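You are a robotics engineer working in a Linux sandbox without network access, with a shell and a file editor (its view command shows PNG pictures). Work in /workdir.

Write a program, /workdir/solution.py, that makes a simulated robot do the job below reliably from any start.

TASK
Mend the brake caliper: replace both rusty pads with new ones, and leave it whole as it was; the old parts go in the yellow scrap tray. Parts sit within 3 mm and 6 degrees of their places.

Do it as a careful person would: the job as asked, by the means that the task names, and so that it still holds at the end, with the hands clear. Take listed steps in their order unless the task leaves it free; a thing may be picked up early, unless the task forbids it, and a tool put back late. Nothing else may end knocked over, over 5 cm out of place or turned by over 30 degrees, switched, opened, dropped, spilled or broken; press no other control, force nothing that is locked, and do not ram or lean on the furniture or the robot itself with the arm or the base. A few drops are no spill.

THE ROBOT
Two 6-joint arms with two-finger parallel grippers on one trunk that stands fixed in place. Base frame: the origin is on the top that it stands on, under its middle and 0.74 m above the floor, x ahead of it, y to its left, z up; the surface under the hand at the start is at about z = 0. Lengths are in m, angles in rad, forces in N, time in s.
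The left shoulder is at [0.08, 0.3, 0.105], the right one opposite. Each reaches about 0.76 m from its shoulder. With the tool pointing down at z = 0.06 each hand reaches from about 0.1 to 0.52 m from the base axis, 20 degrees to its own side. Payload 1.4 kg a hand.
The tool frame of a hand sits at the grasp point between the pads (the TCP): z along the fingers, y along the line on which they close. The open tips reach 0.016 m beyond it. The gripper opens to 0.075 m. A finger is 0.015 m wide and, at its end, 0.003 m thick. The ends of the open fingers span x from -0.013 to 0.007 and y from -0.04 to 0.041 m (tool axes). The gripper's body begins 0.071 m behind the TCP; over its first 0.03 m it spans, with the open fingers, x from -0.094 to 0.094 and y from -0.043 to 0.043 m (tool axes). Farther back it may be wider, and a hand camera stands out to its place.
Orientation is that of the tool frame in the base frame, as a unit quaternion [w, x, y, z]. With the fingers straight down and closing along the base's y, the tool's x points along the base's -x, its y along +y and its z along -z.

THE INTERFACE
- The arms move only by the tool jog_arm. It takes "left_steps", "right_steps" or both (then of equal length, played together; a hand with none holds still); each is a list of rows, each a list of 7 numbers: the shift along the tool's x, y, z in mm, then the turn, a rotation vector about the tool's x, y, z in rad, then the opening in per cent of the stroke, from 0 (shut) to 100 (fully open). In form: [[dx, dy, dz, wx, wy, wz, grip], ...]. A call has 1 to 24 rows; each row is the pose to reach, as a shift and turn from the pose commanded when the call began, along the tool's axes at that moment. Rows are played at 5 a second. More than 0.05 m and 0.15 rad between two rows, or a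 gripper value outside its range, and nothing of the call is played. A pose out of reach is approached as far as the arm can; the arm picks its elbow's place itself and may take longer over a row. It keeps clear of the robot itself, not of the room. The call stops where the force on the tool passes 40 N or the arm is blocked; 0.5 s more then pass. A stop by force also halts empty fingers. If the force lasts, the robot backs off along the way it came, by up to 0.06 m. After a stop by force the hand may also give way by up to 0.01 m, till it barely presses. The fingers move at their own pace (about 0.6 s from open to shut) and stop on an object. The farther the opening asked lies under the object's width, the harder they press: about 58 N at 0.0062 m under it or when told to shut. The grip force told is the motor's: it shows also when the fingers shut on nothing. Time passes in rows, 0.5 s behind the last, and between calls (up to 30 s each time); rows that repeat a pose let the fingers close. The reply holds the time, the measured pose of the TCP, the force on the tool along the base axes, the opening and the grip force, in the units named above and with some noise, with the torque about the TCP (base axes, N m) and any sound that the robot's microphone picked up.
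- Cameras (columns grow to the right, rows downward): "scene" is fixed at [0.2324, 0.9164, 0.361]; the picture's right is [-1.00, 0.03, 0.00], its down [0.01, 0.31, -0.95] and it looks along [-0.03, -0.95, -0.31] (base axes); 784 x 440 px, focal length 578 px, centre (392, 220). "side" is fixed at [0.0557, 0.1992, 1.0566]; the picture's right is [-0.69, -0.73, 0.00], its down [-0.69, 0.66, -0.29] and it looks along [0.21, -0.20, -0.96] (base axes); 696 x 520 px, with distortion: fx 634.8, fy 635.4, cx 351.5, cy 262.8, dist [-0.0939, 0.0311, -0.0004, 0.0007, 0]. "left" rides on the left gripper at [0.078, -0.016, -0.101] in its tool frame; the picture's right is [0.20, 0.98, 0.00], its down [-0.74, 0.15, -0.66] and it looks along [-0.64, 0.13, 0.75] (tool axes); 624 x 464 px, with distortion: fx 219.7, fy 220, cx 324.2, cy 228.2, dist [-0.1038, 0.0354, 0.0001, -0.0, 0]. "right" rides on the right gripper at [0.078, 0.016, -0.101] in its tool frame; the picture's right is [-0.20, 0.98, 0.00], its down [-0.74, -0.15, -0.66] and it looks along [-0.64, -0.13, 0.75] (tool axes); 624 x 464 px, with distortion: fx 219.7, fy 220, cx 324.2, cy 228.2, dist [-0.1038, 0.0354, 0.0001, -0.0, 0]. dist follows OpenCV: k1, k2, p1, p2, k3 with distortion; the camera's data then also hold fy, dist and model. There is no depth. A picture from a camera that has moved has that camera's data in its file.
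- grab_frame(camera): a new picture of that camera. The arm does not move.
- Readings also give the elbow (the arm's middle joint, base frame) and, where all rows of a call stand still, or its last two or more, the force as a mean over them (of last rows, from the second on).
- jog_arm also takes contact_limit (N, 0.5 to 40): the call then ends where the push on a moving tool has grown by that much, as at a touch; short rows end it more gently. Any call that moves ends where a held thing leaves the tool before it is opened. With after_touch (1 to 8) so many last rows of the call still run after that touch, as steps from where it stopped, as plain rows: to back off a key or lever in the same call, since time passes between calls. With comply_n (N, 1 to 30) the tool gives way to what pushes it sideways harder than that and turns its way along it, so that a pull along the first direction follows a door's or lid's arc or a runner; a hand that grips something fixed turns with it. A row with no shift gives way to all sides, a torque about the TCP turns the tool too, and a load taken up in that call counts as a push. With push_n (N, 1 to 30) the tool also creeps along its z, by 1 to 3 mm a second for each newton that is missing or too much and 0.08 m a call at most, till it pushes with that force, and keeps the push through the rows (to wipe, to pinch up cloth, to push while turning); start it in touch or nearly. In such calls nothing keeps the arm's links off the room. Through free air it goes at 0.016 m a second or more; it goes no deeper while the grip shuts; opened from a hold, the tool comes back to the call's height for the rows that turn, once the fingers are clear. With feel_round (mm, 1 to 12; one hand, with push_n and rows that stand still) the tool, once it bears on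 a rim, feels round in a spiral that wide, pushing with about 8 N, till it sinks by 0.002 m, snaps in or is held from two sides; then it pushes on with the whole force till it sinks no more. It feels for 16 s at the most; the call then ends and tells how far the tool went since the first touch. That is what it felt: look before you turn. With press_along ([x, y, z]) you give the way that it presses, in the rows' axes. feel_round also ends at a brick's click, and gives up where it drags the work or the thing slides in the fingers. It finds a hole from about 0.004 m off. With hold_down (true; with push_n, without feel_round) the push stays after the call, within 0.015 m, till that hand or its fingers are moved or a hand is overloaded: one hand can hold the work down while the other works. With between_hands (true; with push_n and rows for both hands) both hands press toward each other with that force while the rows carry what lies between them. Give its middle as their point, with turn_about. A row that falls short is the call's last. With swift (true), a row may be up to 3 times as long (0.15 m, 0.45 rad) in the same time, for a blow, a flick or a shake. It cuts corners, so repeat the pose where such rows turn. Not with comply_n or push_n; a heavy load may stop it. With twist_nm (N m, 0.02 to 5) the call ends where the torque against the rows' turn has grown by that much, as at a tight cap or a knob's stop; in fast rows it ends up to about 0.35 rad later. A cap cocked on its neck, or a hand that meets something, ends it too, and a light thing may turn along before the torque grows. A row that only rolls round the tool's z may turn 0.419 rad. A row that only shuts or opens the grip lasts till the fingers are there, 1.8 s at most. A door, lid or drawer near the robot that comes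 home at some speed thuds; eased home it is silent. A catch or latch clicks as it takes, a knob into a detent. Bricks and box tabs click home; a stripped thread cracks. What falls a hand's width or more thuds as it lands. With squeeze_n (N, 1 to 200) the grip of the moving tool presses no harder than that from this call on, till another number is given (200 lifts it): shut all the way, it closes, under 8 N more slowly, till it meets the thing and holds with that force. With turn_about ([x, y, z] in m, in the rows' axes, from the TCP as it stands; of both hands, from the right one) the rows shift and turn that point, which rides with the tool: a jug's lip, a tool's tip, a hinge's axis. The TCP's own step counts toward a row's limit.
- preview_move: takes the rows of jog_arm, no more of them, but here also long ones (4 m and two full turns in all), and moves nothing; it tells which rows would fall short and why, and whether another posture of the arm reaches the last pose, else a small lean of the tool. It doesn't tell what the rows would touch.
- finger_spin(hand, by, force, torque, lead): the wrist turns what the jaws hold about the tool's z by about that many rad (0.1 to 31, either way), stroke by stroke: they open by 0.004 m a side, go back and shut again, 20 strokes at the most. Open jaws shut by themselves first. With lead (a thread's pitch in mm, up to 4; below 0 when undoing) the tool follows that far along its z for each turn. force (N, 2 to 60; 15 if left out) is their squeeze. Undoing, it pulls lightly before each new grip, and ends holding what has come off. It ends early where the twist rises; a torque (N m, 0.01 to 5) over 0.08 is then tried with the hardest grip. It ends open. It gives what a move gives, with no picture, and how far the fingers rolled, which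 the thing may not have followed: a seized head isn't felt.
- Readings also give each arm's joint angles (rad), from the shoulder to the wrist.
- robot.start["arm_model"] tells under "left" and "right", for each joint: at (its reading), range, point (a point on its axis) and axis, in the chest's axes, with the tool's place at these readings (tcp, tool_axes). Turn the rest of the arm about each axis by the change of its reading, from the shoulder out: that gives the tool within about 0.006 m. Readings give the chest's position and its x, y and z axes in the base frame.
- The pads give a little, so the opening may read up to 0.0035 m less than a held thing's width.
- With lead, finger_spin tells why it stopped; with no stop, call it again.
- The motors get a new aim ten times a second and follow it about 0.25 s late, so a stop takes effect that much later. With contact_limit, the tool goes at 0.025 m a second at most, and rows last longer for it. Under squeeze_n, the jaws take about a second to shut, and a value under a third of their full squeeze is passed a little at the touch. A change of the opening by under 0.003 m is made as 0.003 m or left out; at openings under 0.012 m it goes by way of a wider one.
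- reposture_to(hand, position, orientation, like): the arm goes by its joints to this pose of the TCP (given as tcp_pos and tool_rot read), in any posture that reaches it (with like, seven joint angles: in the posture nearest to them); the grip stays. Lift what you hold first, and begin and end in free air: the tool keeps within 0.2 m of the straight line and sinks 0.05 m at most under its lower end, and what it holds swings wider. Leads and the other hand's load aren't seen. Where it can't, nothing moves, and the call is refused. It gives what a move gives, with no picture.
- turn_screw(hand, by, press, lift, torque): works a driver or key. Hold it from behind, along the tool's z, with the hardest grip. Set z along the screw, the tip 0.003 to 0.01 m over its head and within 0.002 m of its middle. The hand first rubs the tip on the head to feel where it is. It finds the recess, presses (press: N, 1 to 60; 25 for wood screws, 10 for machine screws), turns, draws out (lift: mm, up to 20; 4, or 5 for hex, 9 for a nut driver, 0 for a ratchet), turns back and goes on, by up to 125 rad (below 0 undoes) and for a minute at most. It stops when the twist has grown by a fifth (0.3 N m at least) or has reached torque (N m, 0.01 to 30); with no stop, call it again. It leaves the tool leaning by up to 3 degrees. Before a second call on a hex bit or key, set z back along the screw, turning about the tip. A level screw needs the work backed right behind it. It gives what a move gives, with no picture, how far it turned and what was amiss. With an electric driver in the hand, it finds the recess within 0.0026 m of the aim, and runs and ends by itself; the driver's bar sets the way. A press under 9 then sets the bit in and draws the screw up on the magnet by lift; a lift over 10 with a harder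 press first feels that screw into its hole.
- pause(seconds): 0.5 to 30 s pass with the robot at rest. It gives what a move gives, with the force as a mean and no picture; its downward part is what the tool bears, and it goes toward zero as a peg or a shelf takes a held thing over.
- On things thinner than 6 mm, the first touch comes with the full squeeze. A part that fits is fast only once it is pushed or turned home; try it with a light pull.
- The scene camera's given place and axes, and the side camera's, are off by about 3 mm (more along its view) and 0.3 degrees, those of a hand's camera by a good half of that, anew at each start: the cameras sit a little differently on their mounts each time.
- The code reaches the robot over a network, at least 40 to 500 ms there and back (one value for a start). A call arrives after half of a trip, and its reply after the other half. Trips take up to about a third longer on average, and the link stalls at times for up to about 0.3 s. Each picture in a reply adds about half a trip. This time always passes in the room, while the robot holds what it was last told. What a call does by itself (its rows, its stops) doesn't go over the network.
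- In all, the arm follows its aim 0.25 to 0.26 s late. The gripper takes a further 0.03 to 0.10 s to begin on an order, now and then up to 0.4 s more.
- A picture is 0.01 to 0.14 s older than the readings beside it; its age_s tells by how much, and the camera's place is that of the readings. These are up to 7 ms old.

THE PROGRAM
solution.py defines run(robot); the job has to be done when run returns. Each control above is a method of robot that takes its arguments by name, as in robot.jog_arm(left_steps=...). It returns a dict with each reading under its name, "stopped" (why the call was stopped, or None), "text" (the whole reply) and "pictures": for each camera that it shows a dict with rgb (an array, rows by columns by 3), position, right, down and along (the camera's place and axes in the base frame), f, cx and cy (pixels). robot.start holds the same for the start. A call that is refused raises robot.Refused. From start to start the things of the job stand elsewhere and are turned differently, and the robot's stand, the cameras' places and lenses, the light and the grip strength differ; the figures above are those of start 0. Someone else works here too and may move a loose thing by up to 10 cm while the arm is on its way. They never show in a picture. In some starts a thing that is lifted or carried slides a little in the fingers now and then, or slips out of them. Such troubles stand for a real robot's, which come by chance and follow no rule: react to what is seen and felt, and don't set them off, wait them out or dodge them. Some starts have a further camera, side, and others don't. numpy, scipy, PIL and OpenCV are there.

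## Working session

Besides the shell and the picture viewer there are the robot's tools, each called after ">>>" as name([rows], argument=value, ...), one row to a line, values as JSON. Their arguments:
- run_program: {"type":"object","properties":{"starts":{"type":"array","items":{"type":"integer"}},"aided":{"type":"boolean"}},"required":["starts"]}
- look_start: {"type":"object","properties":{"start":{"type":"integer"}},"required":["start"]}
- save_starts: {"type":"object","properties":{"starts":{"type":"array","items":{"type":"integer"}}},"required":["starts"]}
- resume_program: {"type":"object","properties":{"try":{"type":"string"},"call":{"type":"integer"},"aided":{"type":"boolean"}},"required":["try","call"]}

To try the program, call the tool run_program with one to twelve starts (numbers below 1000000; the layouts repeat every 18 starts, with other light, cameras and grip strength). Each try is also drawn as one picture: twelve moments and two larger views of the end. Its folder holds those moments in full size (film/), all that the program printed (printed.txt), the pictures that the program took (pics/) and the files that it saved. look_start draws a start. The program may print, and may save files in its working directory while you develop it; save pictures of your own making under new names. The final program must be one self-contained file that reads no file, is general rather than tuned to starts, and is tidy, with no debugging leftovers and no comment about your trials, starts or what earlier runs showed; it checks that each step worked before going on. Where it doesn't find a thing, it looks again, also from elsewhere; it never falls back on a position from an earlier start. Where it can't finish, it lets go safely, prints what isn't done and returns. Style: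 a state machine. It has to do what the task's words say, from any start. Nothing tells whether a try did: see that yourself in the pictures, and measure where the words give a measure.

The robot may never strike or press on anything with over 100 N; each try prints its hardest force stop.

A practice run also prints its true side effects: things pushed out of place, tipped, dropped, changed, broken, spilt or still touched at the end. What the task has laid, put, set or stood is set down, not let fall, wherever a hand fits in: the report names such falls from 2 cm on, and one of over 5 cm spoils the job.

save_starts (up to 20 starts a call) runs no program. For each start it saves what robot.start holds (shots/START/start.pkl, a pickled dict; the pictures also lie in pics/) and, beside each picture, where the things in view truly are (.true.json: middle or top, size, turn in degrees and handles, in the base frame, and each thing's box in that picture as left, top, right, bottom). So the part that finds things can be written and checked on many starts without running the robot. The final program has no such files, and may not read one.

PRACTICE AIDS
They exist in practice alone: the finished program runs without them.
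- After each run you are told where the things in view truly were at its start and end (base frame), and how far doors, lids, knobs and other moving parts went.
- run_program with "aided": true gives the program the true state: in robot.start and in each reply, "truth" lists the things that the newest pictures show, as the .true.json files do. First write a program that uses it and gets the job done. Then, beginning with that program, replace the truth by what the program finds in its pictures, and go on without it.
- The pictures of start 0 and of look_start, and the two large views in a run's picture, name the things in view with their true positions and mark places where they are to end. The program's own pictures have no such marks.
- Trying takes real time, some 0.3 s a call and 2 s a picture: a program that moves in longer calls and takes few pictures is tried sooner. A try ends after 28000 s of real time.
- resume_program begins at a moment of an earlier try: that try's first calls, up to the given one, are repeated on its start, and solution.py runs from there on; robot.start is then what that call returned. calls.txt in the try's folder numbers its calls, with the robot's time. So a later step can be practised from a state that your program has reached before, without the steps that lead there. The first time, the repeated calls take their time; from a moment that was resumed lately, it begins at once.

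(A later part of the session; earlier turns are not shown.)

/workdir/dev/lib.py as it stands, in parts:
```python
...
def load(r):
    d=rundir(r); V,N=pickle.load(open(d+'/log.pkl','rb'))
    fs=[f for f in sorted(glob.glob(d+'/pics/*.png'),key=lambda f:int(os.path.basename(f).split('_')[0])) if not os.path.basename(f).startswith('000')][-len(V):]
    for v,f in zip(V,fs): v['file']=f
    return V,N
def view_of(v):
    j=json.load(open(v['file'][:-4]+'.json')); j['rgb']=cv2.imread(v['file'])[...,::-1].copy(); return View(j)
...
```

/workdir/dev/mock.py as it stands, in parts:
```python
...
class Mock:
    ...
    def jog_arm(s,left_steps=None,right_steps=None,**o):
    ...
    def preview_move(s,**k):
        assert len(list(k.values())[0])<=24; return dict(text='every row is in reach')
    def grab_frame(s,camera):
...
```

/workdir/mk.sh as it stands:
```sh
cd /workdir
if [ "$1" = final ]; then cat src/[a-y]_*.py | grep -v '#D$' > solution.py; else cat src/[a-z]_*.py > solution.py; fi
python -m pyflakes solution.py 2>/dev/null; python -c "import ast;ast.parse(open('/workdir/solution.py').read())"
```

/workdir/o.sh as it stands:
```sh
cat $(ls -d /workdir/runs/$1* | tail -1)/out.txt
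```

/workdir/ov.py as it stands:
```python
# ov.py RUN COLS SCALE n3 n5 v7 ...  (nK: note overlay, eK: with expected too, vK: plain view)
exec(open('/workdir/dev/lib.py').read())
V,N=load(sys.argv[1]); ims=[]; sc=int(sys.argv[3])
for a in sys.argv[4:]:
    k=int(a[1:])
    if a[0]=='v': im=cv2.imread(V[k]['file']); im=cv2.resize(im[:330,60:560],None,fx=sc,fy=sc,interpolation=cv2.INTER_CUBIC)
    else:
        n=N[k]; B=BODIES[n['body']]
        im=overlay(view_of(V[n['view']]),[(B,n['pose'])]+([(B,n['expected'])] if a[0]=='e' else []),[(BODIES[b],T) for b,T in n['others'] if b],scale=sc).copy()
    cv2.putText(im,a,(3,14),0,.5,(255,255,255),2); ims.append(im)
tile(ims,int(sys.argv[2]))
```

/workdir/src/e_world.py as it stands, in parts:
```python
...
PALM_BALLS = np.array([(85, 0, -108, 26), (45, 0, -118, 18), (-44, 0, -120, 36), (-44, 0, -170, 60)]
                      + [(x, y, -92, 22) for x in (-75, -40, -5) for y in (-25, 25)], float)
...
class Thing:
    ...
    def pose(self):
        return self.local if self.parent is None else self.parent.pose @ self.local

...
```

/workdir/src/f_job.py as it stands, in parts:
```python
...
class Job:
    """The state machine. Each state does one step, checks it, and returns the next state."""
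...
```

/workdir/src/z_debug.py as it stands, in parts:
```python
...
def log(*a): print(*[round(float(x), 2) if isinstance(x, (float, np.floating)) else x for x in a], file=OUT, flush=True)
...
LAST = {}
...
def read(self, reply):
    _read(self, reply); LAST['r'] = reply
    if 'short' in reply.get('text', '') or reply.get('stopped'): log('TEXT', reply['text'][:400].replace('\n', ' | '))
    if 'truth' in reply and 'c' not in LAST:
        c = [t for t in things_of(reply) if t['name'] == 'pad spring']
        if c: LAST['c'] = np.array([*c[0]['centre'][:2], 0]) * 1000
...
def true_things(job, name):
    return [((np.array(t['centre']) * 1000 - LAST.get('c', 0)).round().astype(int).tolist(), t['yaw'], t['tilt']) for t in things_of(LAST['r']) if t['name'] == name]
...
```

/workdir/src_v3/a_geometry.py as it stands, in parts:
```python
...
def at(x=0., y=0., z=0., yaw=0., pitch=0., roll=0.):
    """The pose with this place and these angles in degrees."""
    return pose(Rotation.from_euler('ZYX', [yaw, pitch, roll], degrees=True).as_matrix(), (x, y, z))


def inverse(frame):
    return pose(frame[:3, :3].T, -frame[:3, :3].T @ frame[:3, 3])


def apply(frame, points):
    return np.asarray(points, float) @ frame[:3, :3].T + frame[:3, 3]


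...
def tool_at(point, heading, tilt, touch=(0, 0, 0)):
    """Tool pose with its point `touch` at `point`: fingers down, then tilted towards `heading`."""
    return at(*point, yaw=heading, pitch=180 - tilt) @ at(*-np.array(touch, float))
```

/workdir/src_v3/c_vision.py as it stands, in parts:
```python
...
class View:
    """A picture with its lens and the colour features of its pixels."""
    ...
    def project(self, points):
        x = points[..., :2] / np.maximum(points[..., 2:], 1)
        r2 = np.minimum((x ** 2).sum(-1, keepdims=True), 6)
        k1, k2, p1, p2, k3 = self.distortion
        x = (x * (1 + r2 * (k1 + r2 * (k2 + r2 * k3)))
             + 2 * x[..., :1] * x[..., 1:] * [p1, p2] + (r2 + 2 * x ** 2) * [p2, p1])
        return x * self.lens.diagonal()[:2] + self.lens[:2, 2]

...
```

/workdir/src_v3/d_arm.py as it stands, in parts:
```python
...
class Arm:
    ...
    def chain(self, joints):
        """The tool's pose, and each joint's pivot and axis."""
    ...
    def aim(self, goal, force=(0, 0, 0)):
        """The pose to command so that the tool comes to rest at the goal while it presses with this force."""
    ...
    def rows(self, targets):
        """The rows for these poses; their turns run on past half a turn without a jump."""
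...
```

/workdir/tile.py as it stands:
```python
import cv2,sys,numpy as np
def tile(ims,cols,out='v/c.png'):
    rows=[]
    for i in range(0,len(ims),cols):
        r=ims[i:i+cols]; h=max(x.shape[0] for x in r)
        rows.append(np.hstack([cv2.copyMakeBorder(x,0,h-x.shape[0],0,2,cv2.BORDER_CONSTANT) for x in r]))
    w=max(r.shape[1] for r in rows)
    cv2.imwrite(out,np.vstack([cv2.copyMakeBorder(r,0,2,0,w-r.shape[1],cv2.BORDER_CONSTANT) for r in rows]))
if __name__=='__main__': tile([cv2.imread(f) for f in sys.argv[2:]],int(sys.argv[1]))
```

View /workdir/v/c.png

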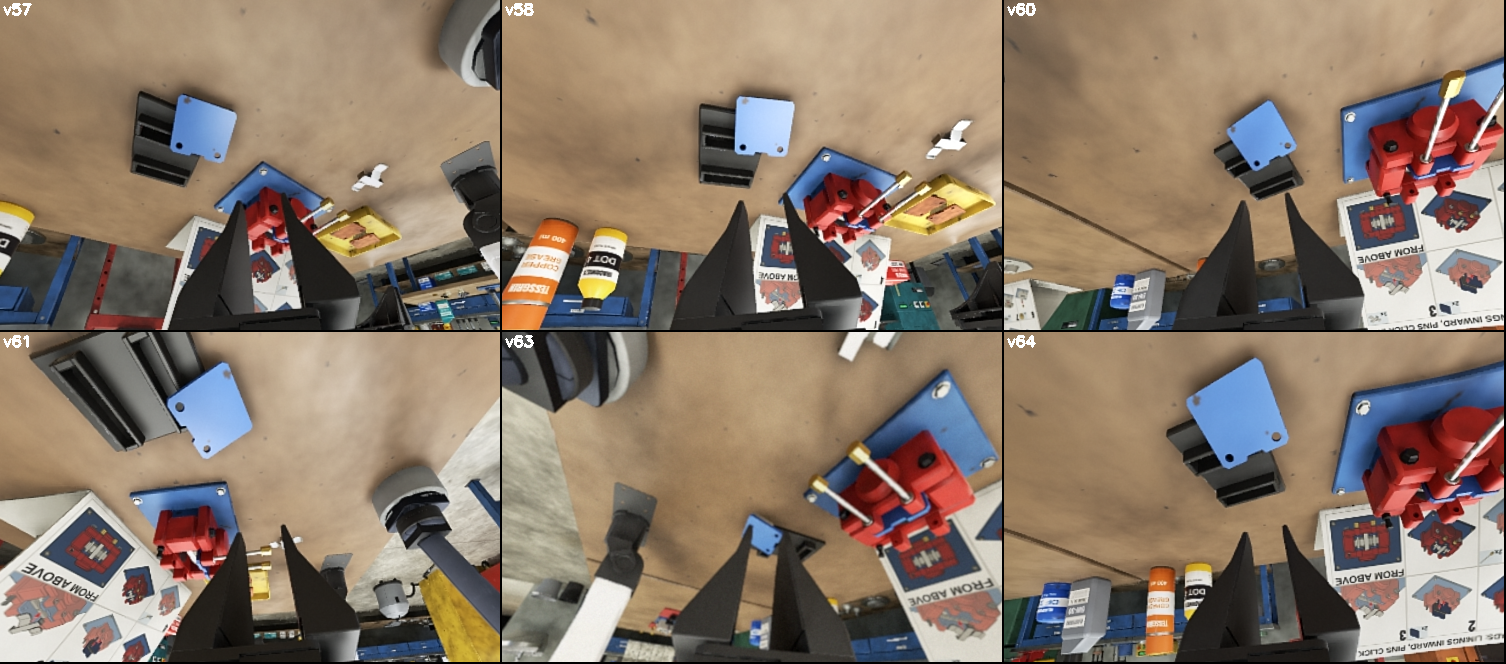

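```bash
cd /workdir && python ov.py 020_start17 3 4 n119 n122 && python - <<'E'
exec(open('/workdir/dev/lib.py').read())
a=cv2.imread('v/c.png'); V,N=load('020_start14'); b=cv2.imread(V[64]['file'])[10:150,220:370]; b=cv2.resize(b,None,fx=4,fy=4,interpolation=cv2.INTER_CUBIC)
V,N=load('020_start17'); c=cv2.imread(V[66]['file'])[:300,100:520]
tile([a,b,c],3)
v=view_of(V[66]); n=N[119]; p=v.project(apply(n['pose'],[(0,0,30),(0,20,50),(0,-20,10)])).astype(int); print([ (v.image[y,x]*255).round() for x,y in p],[v.features[y,x] for x,y in p])
E
```

```text
[array([148., 142., 129.], dtype=float32), array([188., 180., 166.], dtype=float32), array([129., 124., 107.], dtype=float32)] [array([ 0.02,  0.05, -0.51], dtype=float32), array([ 0.02,  0.04, -0.27], dtype=float32), array([ 0.02,  0.07, -0.64], dtype=float32)]
```

View /workdir/v/c.png

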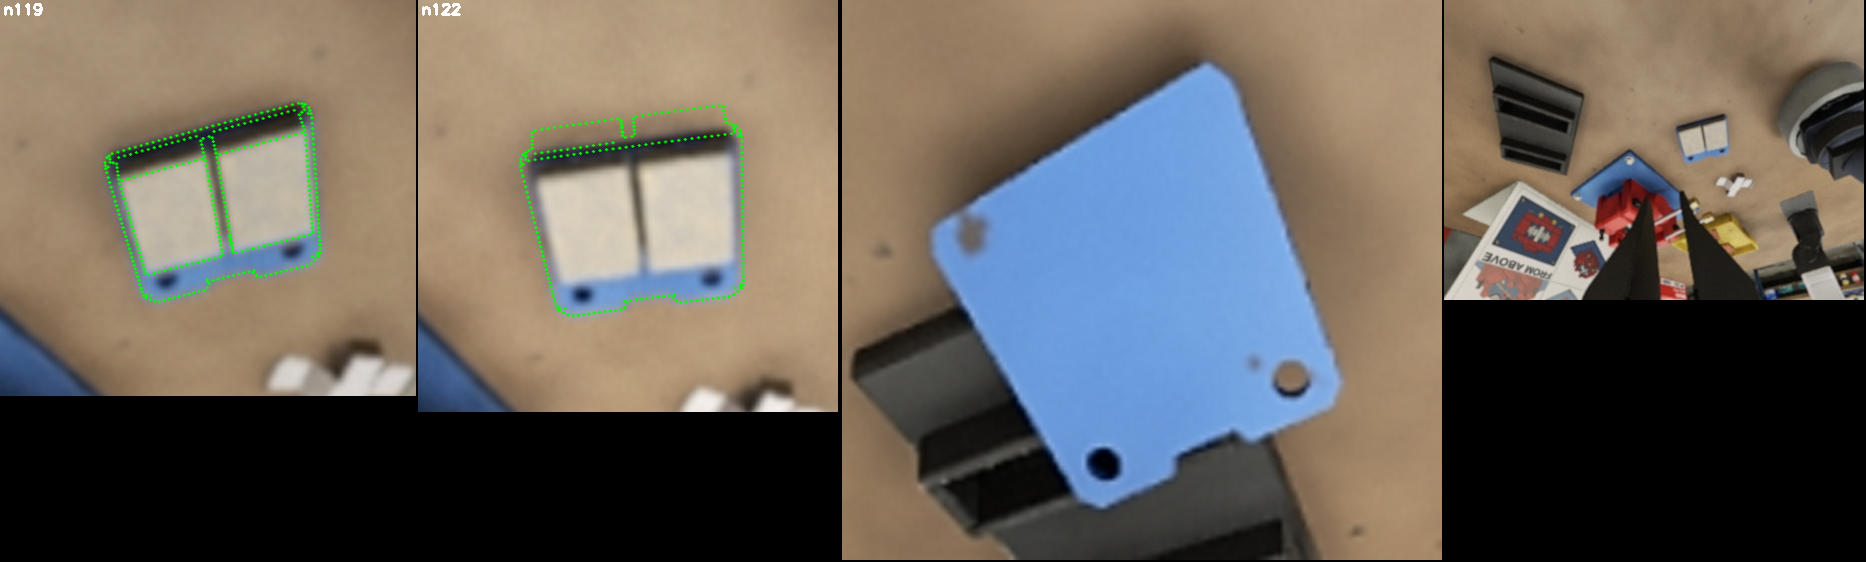

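```bash
cd /workdir && cat > src/y_test.py <<'E'

def run(robot):
    if 'arm_model' in robot.start and robot.start['clock'] < 1:
        job = Job(robot)
        for cx, y in ((260, 26), (260, 0), (310, 24)):
            for arm in job.arms:
                for tilt in (30, 22, 15):
                    g = tool_at((5.7, 0, 0), 0, tilt, (-1.5, 0, 8))
                    res = []
                    for d, F in ((50, 10), (50, 13), (50, 16), (50, 20), (50, 24), (75, 0), (85, 0)):
                        goal = at(cx - 59.7 - d, y, 87.5) @ g
                        t = robot.preview_move(**arm.rows([arm.aim(goal, (-F, 0, 0))]))['text']
                        res.append('ok' if 'short' not in t else t.split('short by ')[1][:5] + ('b' if 'body' in t else 'j'))
                    log(cx, y, arm.side, tilt, res)
        return
    def go(rows):
        r = robot.jog_arm(left_steps=rows); log([r[k] for k in ('left_tcp_pos', 'left_force', 'left_ft_torque', 'left_joint angles', 'left_grip_width', 'stopped', 'heard') if k in r])
        LAST['r'] = r; log(true_things(None, 'rusty pad'))
        for c in ('scene', 'left'): robot.grab_frame(camera=c)
    log(robot.start['text'][:500])
    for c in ('scene', 'left'): robot.grab_frame(camera=c)
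    go([[0, 0, 0, 0, 0, 0, 40]] * 3)
    for k in range(4): go([[0, 0, -12, 0, 0, 0, 40]])
E
sh mk.sh
```

```text
(no output)
```

>>> resume_program(try="020_start17", call=175, aided=true)

```text
start 17: the program ran to its end; ended at 202 s after 17 calls; force stops 0; side effects: none; picture: runs/021_start17/film.png
truly, at the start (base frame, m): new blue pad middle [0.268, -0.216, 0.043], turned -64.0 degrees; new blue pad middle [0.332, -0.186, 0.043], turned -64.0 degrees; pad spring middle [0.31, 0.0, 0.087], turned -90.0 degrees; pad pin middle [0.302, 0.024, 0.087], turned -90.0 degrees; pad pin middle [0.302, -0.024, 0.087], turned -90.0 degrees; rusty pad middle [0.296, 0.0, 0.063], turned -90.0 degrees; rusty pad middle [0.324, 0.0, 0.063], turned 90.0 degrees; scrap top [0.27, 0.255, 0.004], turned -90.0 degrees; yellow scrap tray middle [0.27, 0.255, 0.014], turned -90.0 degrees; pad holder middle [0.3, -0.201, 0.013], turned -64.0 degrees; brake fluid bottle middle [0.63, -0.42, 0.088], turned -90.0 degrees; brake pad box middle [0.62, 0.49, 0.038], turned -86.0 degrees; copper grease can middle [0.62, -0.52, 0.108], turned -105.0 degrees; leaflet middle [0.549, 0.014, 0.133], turned -100.0 degrees
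truly, at the end (base frame, m): new blue pad middle [0.268, -0.216, 0.043], turned -64.0 degrees; new blue pad middle [0.332, -0.186, 0.043], turned -64.0 degrees; pad spring middle [0.146, 0.073, 0.006], turned -45.0 degrees; pad pin middle [0.231, 0.025, 0.084], turned -91.0 degrees; pad pin middle [0.231, -0.023, 0.084], turned -91.0 degrees; rusty pad middle [0.28, 0.204, 0.012], turned -14.0 degrees; rusty pad middle [0.283, 0.306, 0.012], turned 177.0 degrees; scrap top [0.27, 0.255, 0.004], turned -90.0 degrees; yellow scrap tray middle [0.27, 0.255, 0.014], turned -90.0 degrees; pad holder middle [0.3, -0.201, 0.013], turned -64.0 degrees; leaflet middle [0.549, 0.014, 0.133], turned -100.0 degrees; brake fluid bottle middle [0.63, -0.42, 0.088], turned -90.0 degrees; brake pad box middle [0.62, 0.49, 0.038], turned -86.0 degrees; copper grease can middle [0.62, -0.52, 0.108], turned -105.0 degrees
```

>>> run_program(starts=[9], aided=true)

```text
start 9: the program ran to its end; ended at 24 s after 126 calls; force stops 0; side effects: none; picture: runs/022_start9/film.png
truly, at the start (base frame, m): new blue pad middle [0.316, -0.225, 0.043], turned -60.0 degrees; new blue pad middle [0.377, -0.191, 0.043], turned -60.0 degrees; pad spring middle [0.26, 0.05, 0.087], turned -90.0 degrees; pad pin middle [0.252, 0.074, 0.087], turned -90.0 degrees; pad pin middle [0.252, 0.026, 0.087], turned -90.0 degrees; rusty pad middle [0.246, 0.05, 0.063], turned -90.0 degrees; rusty pad middle [0.274, 0.05, 0.063], turned 90.0 degrees; scrap top [0.22, 0.305, 0.004], turned -90.0 degrees; pad holder middle [0.346, -0.208, 0.013], turned -60.0 degrees; leaflet middle [0.484, 0.13, 0.133], turned -95.0 degrees; brake fluid bottle middle [0.58, -0.37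, 0.088], turned -90.0 degrees; yellow scrap tray middle [0.22, 0.305, 0.014], turned -90.0 degrees; copper grease can middle [0.57, -0.47, 0.108], turned -105.0 degrees; brake pad box middle [0.57, 0.54, 0.038], turned -86.0 degrees; engine oil bottle middle [0.57, -0.7, 0.112], turned -82.0 degrees
truly, at the end (base frame, m): new blue pad middle [0.316, -0.225, 0.043], turned -60.0 degrees; new blue pad middle [0.377, -0.191, 0.043], turned -60.0 degrees; pad spring middle [0.26, 0.05, 0.087], turned -90.0 degrees; pad pin middle [0.252, 0.074, 0.087], turned -90.0 degrees; pad pin middle [0.252, 0.026, 0.087], turned -90.0 degrees; rusty pad middle [0.246, 0.05, 0.063], turned -90.0 degrees; rusty pad middle [0.274, 0.05, 0.063], turned 90.0 degrees; scrap top [0.22, 0.305, 0.004], turned -90.0 degrees; pad holder middle [0.346, -0.208, 0.013], turned -60.0 degrees; leaflet middle [0.484, 0.13, 0.133], turned -95.0 degrees; brake fluid bottle middle [0.58, -0.37, 0.088], turned -90.0 degrees; yellow scrap tray middle [0.22, 0.305, 0.014], turned -90.0 degrees; copper grease can middle [0.57, -0.47, 0.108], turned -105.0 degrees; brake pad box middle [0.57, 0.54, 0.038], turned -86.0 degrees; engine oil bottle middle [0.57, -0.7, 0.112], turned -82.0 degrees
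```

```bash
cd /workdir && rm src/y_test.py; sh mk.sh; sh o.sh 021 | cut -c1-400;  sh o.sh 022; ls runs/021*/pics | grep png
```

```text
clock: 195.8
left_tcp_pos: [0.276, 0.2735, 0.0487]
left_tool_rot: [0.229, 0.132, 0.835, 0.483]
left_force: [0.2, -1.6, 0.5]
left_ft_torque: [-0.05, 0.09, 0.05]
left_grip_width: 0.0048
left_grip_force: 60.2
left_joint angles: [0.787, 0.209, 0.0, 2.307, 1.002, 2.663, 0.705]
left_elbow: [0.1129, 0.247, 0.363]
right_tcp_pos: [0.2605, -0.2971, 0.1782]
right_tool_rot: [0.031, 0.004, 0.999, 0.01]
right_force: [-0.9, -1.2, -1.0]
right_ft_torque: [-0.01, -0.01, 0.01]
right_grip_width: 0.075
right_grip_fo
[[0.2759, 0.274, 0.0486], [-0.1, 1.4, -0.8], [-0.05, 0.04, 0.03], [0.787, 0.213, 0.0, 2.307, 1.005, 2.665, 0.705], 0.03, None]
[([280, 204, 12], -14.0, 90), ([284, 302, 21], 180.0, 72)]
[[0.2719, 0.2688, 0.0573], [4.8, 3.1, 4.7], [0.02, 0.05, 0.05], [0.815, 0.225, 0.0, 2.264, 1.114, 2.658, 0.796], 0.03, None]
[([280, 204, 12], -14.0, 90), ([284, 303, 24], 179.0, 66)]
[[0.2697, 0.2682, 0.0598], [1.3, 2.4, 0.4], [0.05, 0.03, 0.01], [0.819, 0.225, 0.0, 2.253, 1.147, 2.649, 0.824], 0.03, 'stopped in row 1 (left hand): the arm was blocked (forearm on something outside); the commanded pose is now the measured one']
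[([280, 204, 12], -14.0, 90), ([284, 303, 24], 178.0, 65)]
[[0.2667, 0.2654, 0.0631], [1.4, 1.1, 1.1], [0.07, 0.04, -0.07], [0.831, 0.23, 0.0, 2.234, 1.194, 2.635, 0.862], 0.03, 'stopped in row 1 (left hand): the arm was blocked (hand on something outside); the commanded pose is now the measured one']
[([280, 204, 12], -14.0, 90), ([283, 303, 25], 178.0, 63)]
[[0.2622, 0.2558, 0.0676], [-1.0, 1.8, 0.0], [-0.04, -0.03, -0.01], [0.873, 0.25, 0.0, 2.199, 1.267, 2.62, 0.93], 0.0297, None]
[([280, 204, 12], -14.0, 90), ([283, 306, 12], 177.0, 90)]
260 26 left 30 ['0.011b', '0.014b', '0.016b', '0.017b', '0.018b', '0.018b', '0.027b']
260 26 left 22 ['ok', 'ok', 'ok', '0.004b', '0.004b', '0.006b', '0.014b']
260 26 left 15 ['ok', 'ok', 'ok', 'ok', 'ok', 'ok', 'ok']
260 26 right 30 ['ok', '0.03 b', '0.04 b', '0.046b', '0.051b', 'ok', '0.044b']
260 26 right 22 ['ok', 'ok', 'ok', '0.017b', '0.028b', 'ok', 'ok']
260 26 right 15 ['ok', 'ok', 'ok', 'ok', 'ok', 'ok', 'ok']
260 0 left 30 ['0.022b', '0.026b', '0.03 b', '0.035b', '0.038b', '0.03 b', '0.038b']
260 0 left 22 ['ok', '0.009b', '0.012b', '0.015b', '0.018b', '0.013b', '0.025b']
260 0 left 15 ['ok', 'ok', 'ok', 'ok', 'ok', 'ok', 'ok']
260 0 right 30 ['0.021b', '0.026b', '0.029b', '0.034b', '0.04 b', '0.03 b', '0.039b']
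260 0 right 22 ['0.004b', '0.009b', '0.012b', '0.016b', '0.02 b', '0.014b', '0.026b']
260 0 right 15 ['ok', 'ok', 'ok', 'ok', 'ok', 'ok', 'ok']
310 24 left 30 ['ok', 'ok', 'ok', 'ok', 'ok', 'ok', 'ok']
310 24 left 22 ['ok', 'ok', 'ok', 'ok', 'ok', 'ok', 'ok']
310 24 left 15 ['ok', 'ok', 'ok', 'ok', 'ok', 'ok', 'ok']
310 24 right 30 ['ok', 'ok', 'ok', 'ok', 'ok', 'ok', 'ok']
310 24 right 22 ['ok', 'ok', 'ok', 'ok', 'ok', 'ok', 'ok']
310 24 right 15 ['ok', 'ok', 'ok', 'ok', 'ok', 'ok', 'ok']
205_scene.png
206_left.png
208_scene.png
209_left.png
211_scene.png
212_left.png
214_scene.png
215_left.png
217_scene.png
218_left.png
220_scene.png
221_left.png
```

```bash
cd /workdir && python - <<'E'
exec(open('/workdir/dev/lib.py').read())
d='runs/021_start17/pics/'
tile([cv2.imread(d+f) for f in ('214_scene.png','215_left.png')]+[cv2.imread(sorted(glob.glob('runs/021_start17/film/*'))[-1])],2)
print(sorted(glob.glob('runs/021_start17/film/*')))
E
```

```text
['runs/021_start17/film/00_0s.png', 'runs/021_start17/film/01_18s.png', 'runs/021_start17/film/02_38s.png', 'runs/021_start17/film/03_60s.png', 'runs/021_start17/film/04_76s.png', 'runs/021_start17/film/05_93s.png', 'runs/021_start17/film/06_110s.png', 'runs/021_start17/film/07_133s.png', 'runs/021_start17/film/08_157s.png', 'runs/021_start17/film/09_196s.png', 'runs/021_start17/film/10_200s.png', 'runs/021_start17/film/11_202s.png']
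```

View /workdir/v/c.png

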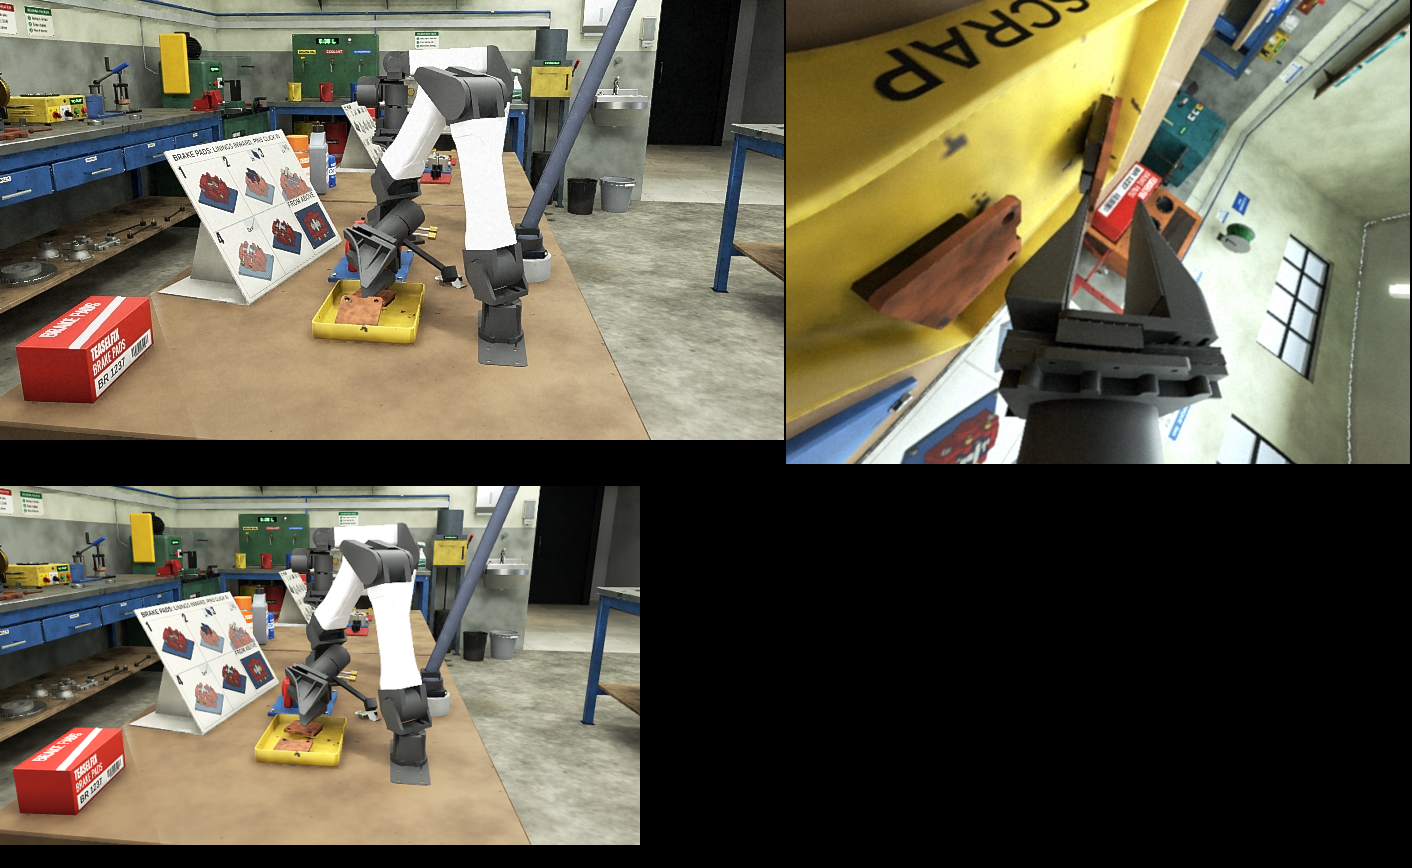

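```bash
cd /workdir && python - <<'E'
exec(open('/workdir/dev/mock.py').read())
m=Mock(17); job=Job(m); a=job.left
J=np.array([0.819, 0.225, 2.253, 1.147, 2.649, 0.824]); T,P,A=a.chain(J); print(T[:3,3],'\n',P.round(),'\n',A)
d='runs/021_start17/pics/214_scene'
j=json.load(open(d+'.json')); j['rgb']=cv2.imread(d+'.png')[...,::-1].copy(); v=View(j)
C=pose(np.array([j['right'],j['down'],j['along']]).T,np.array(j['position'])*1000)
im=cv2.resize(cv2.imread(d+'.png'),None,fx=4,fy=4,interpolation=cv2.INTER_CUBIC)
for b in PALM_BALLS:
    c=apply(inverse(C)@T,b[:3]); p=v.project(c)*4; cv2.circle(im,tuple(p.astype(int)),int(b[3]*j['f']/c[2]*4),(0,255,0),1)
for q in P: cv2.circle(im,tuple((v.project(apply(inverse(C),q))*4).astype(int)),5,(255,0,255),-1)
cv2.imwrite('v/c.png',im[500:1400,1150:2200])
E
```

```text
[269.51 268.15  59.68] 
 [[ 60. 300.  64.]
 [ 74. 285. 105.]
 [114. 242. 362.]
 [249.  98. 206.]
 [250.  97. 122.]
 [243. 150. 126.]] 
 [[ 0.    0.   -1.  ]
 [ 0.73  0.68  0.  ]
 [ 0.73  0.68  0.  ]
 [ 0.73  0.68  0.  ]
 [ 0.6  -0.65 -0.46]
 [-0.49 -0.76  0.42]]
```

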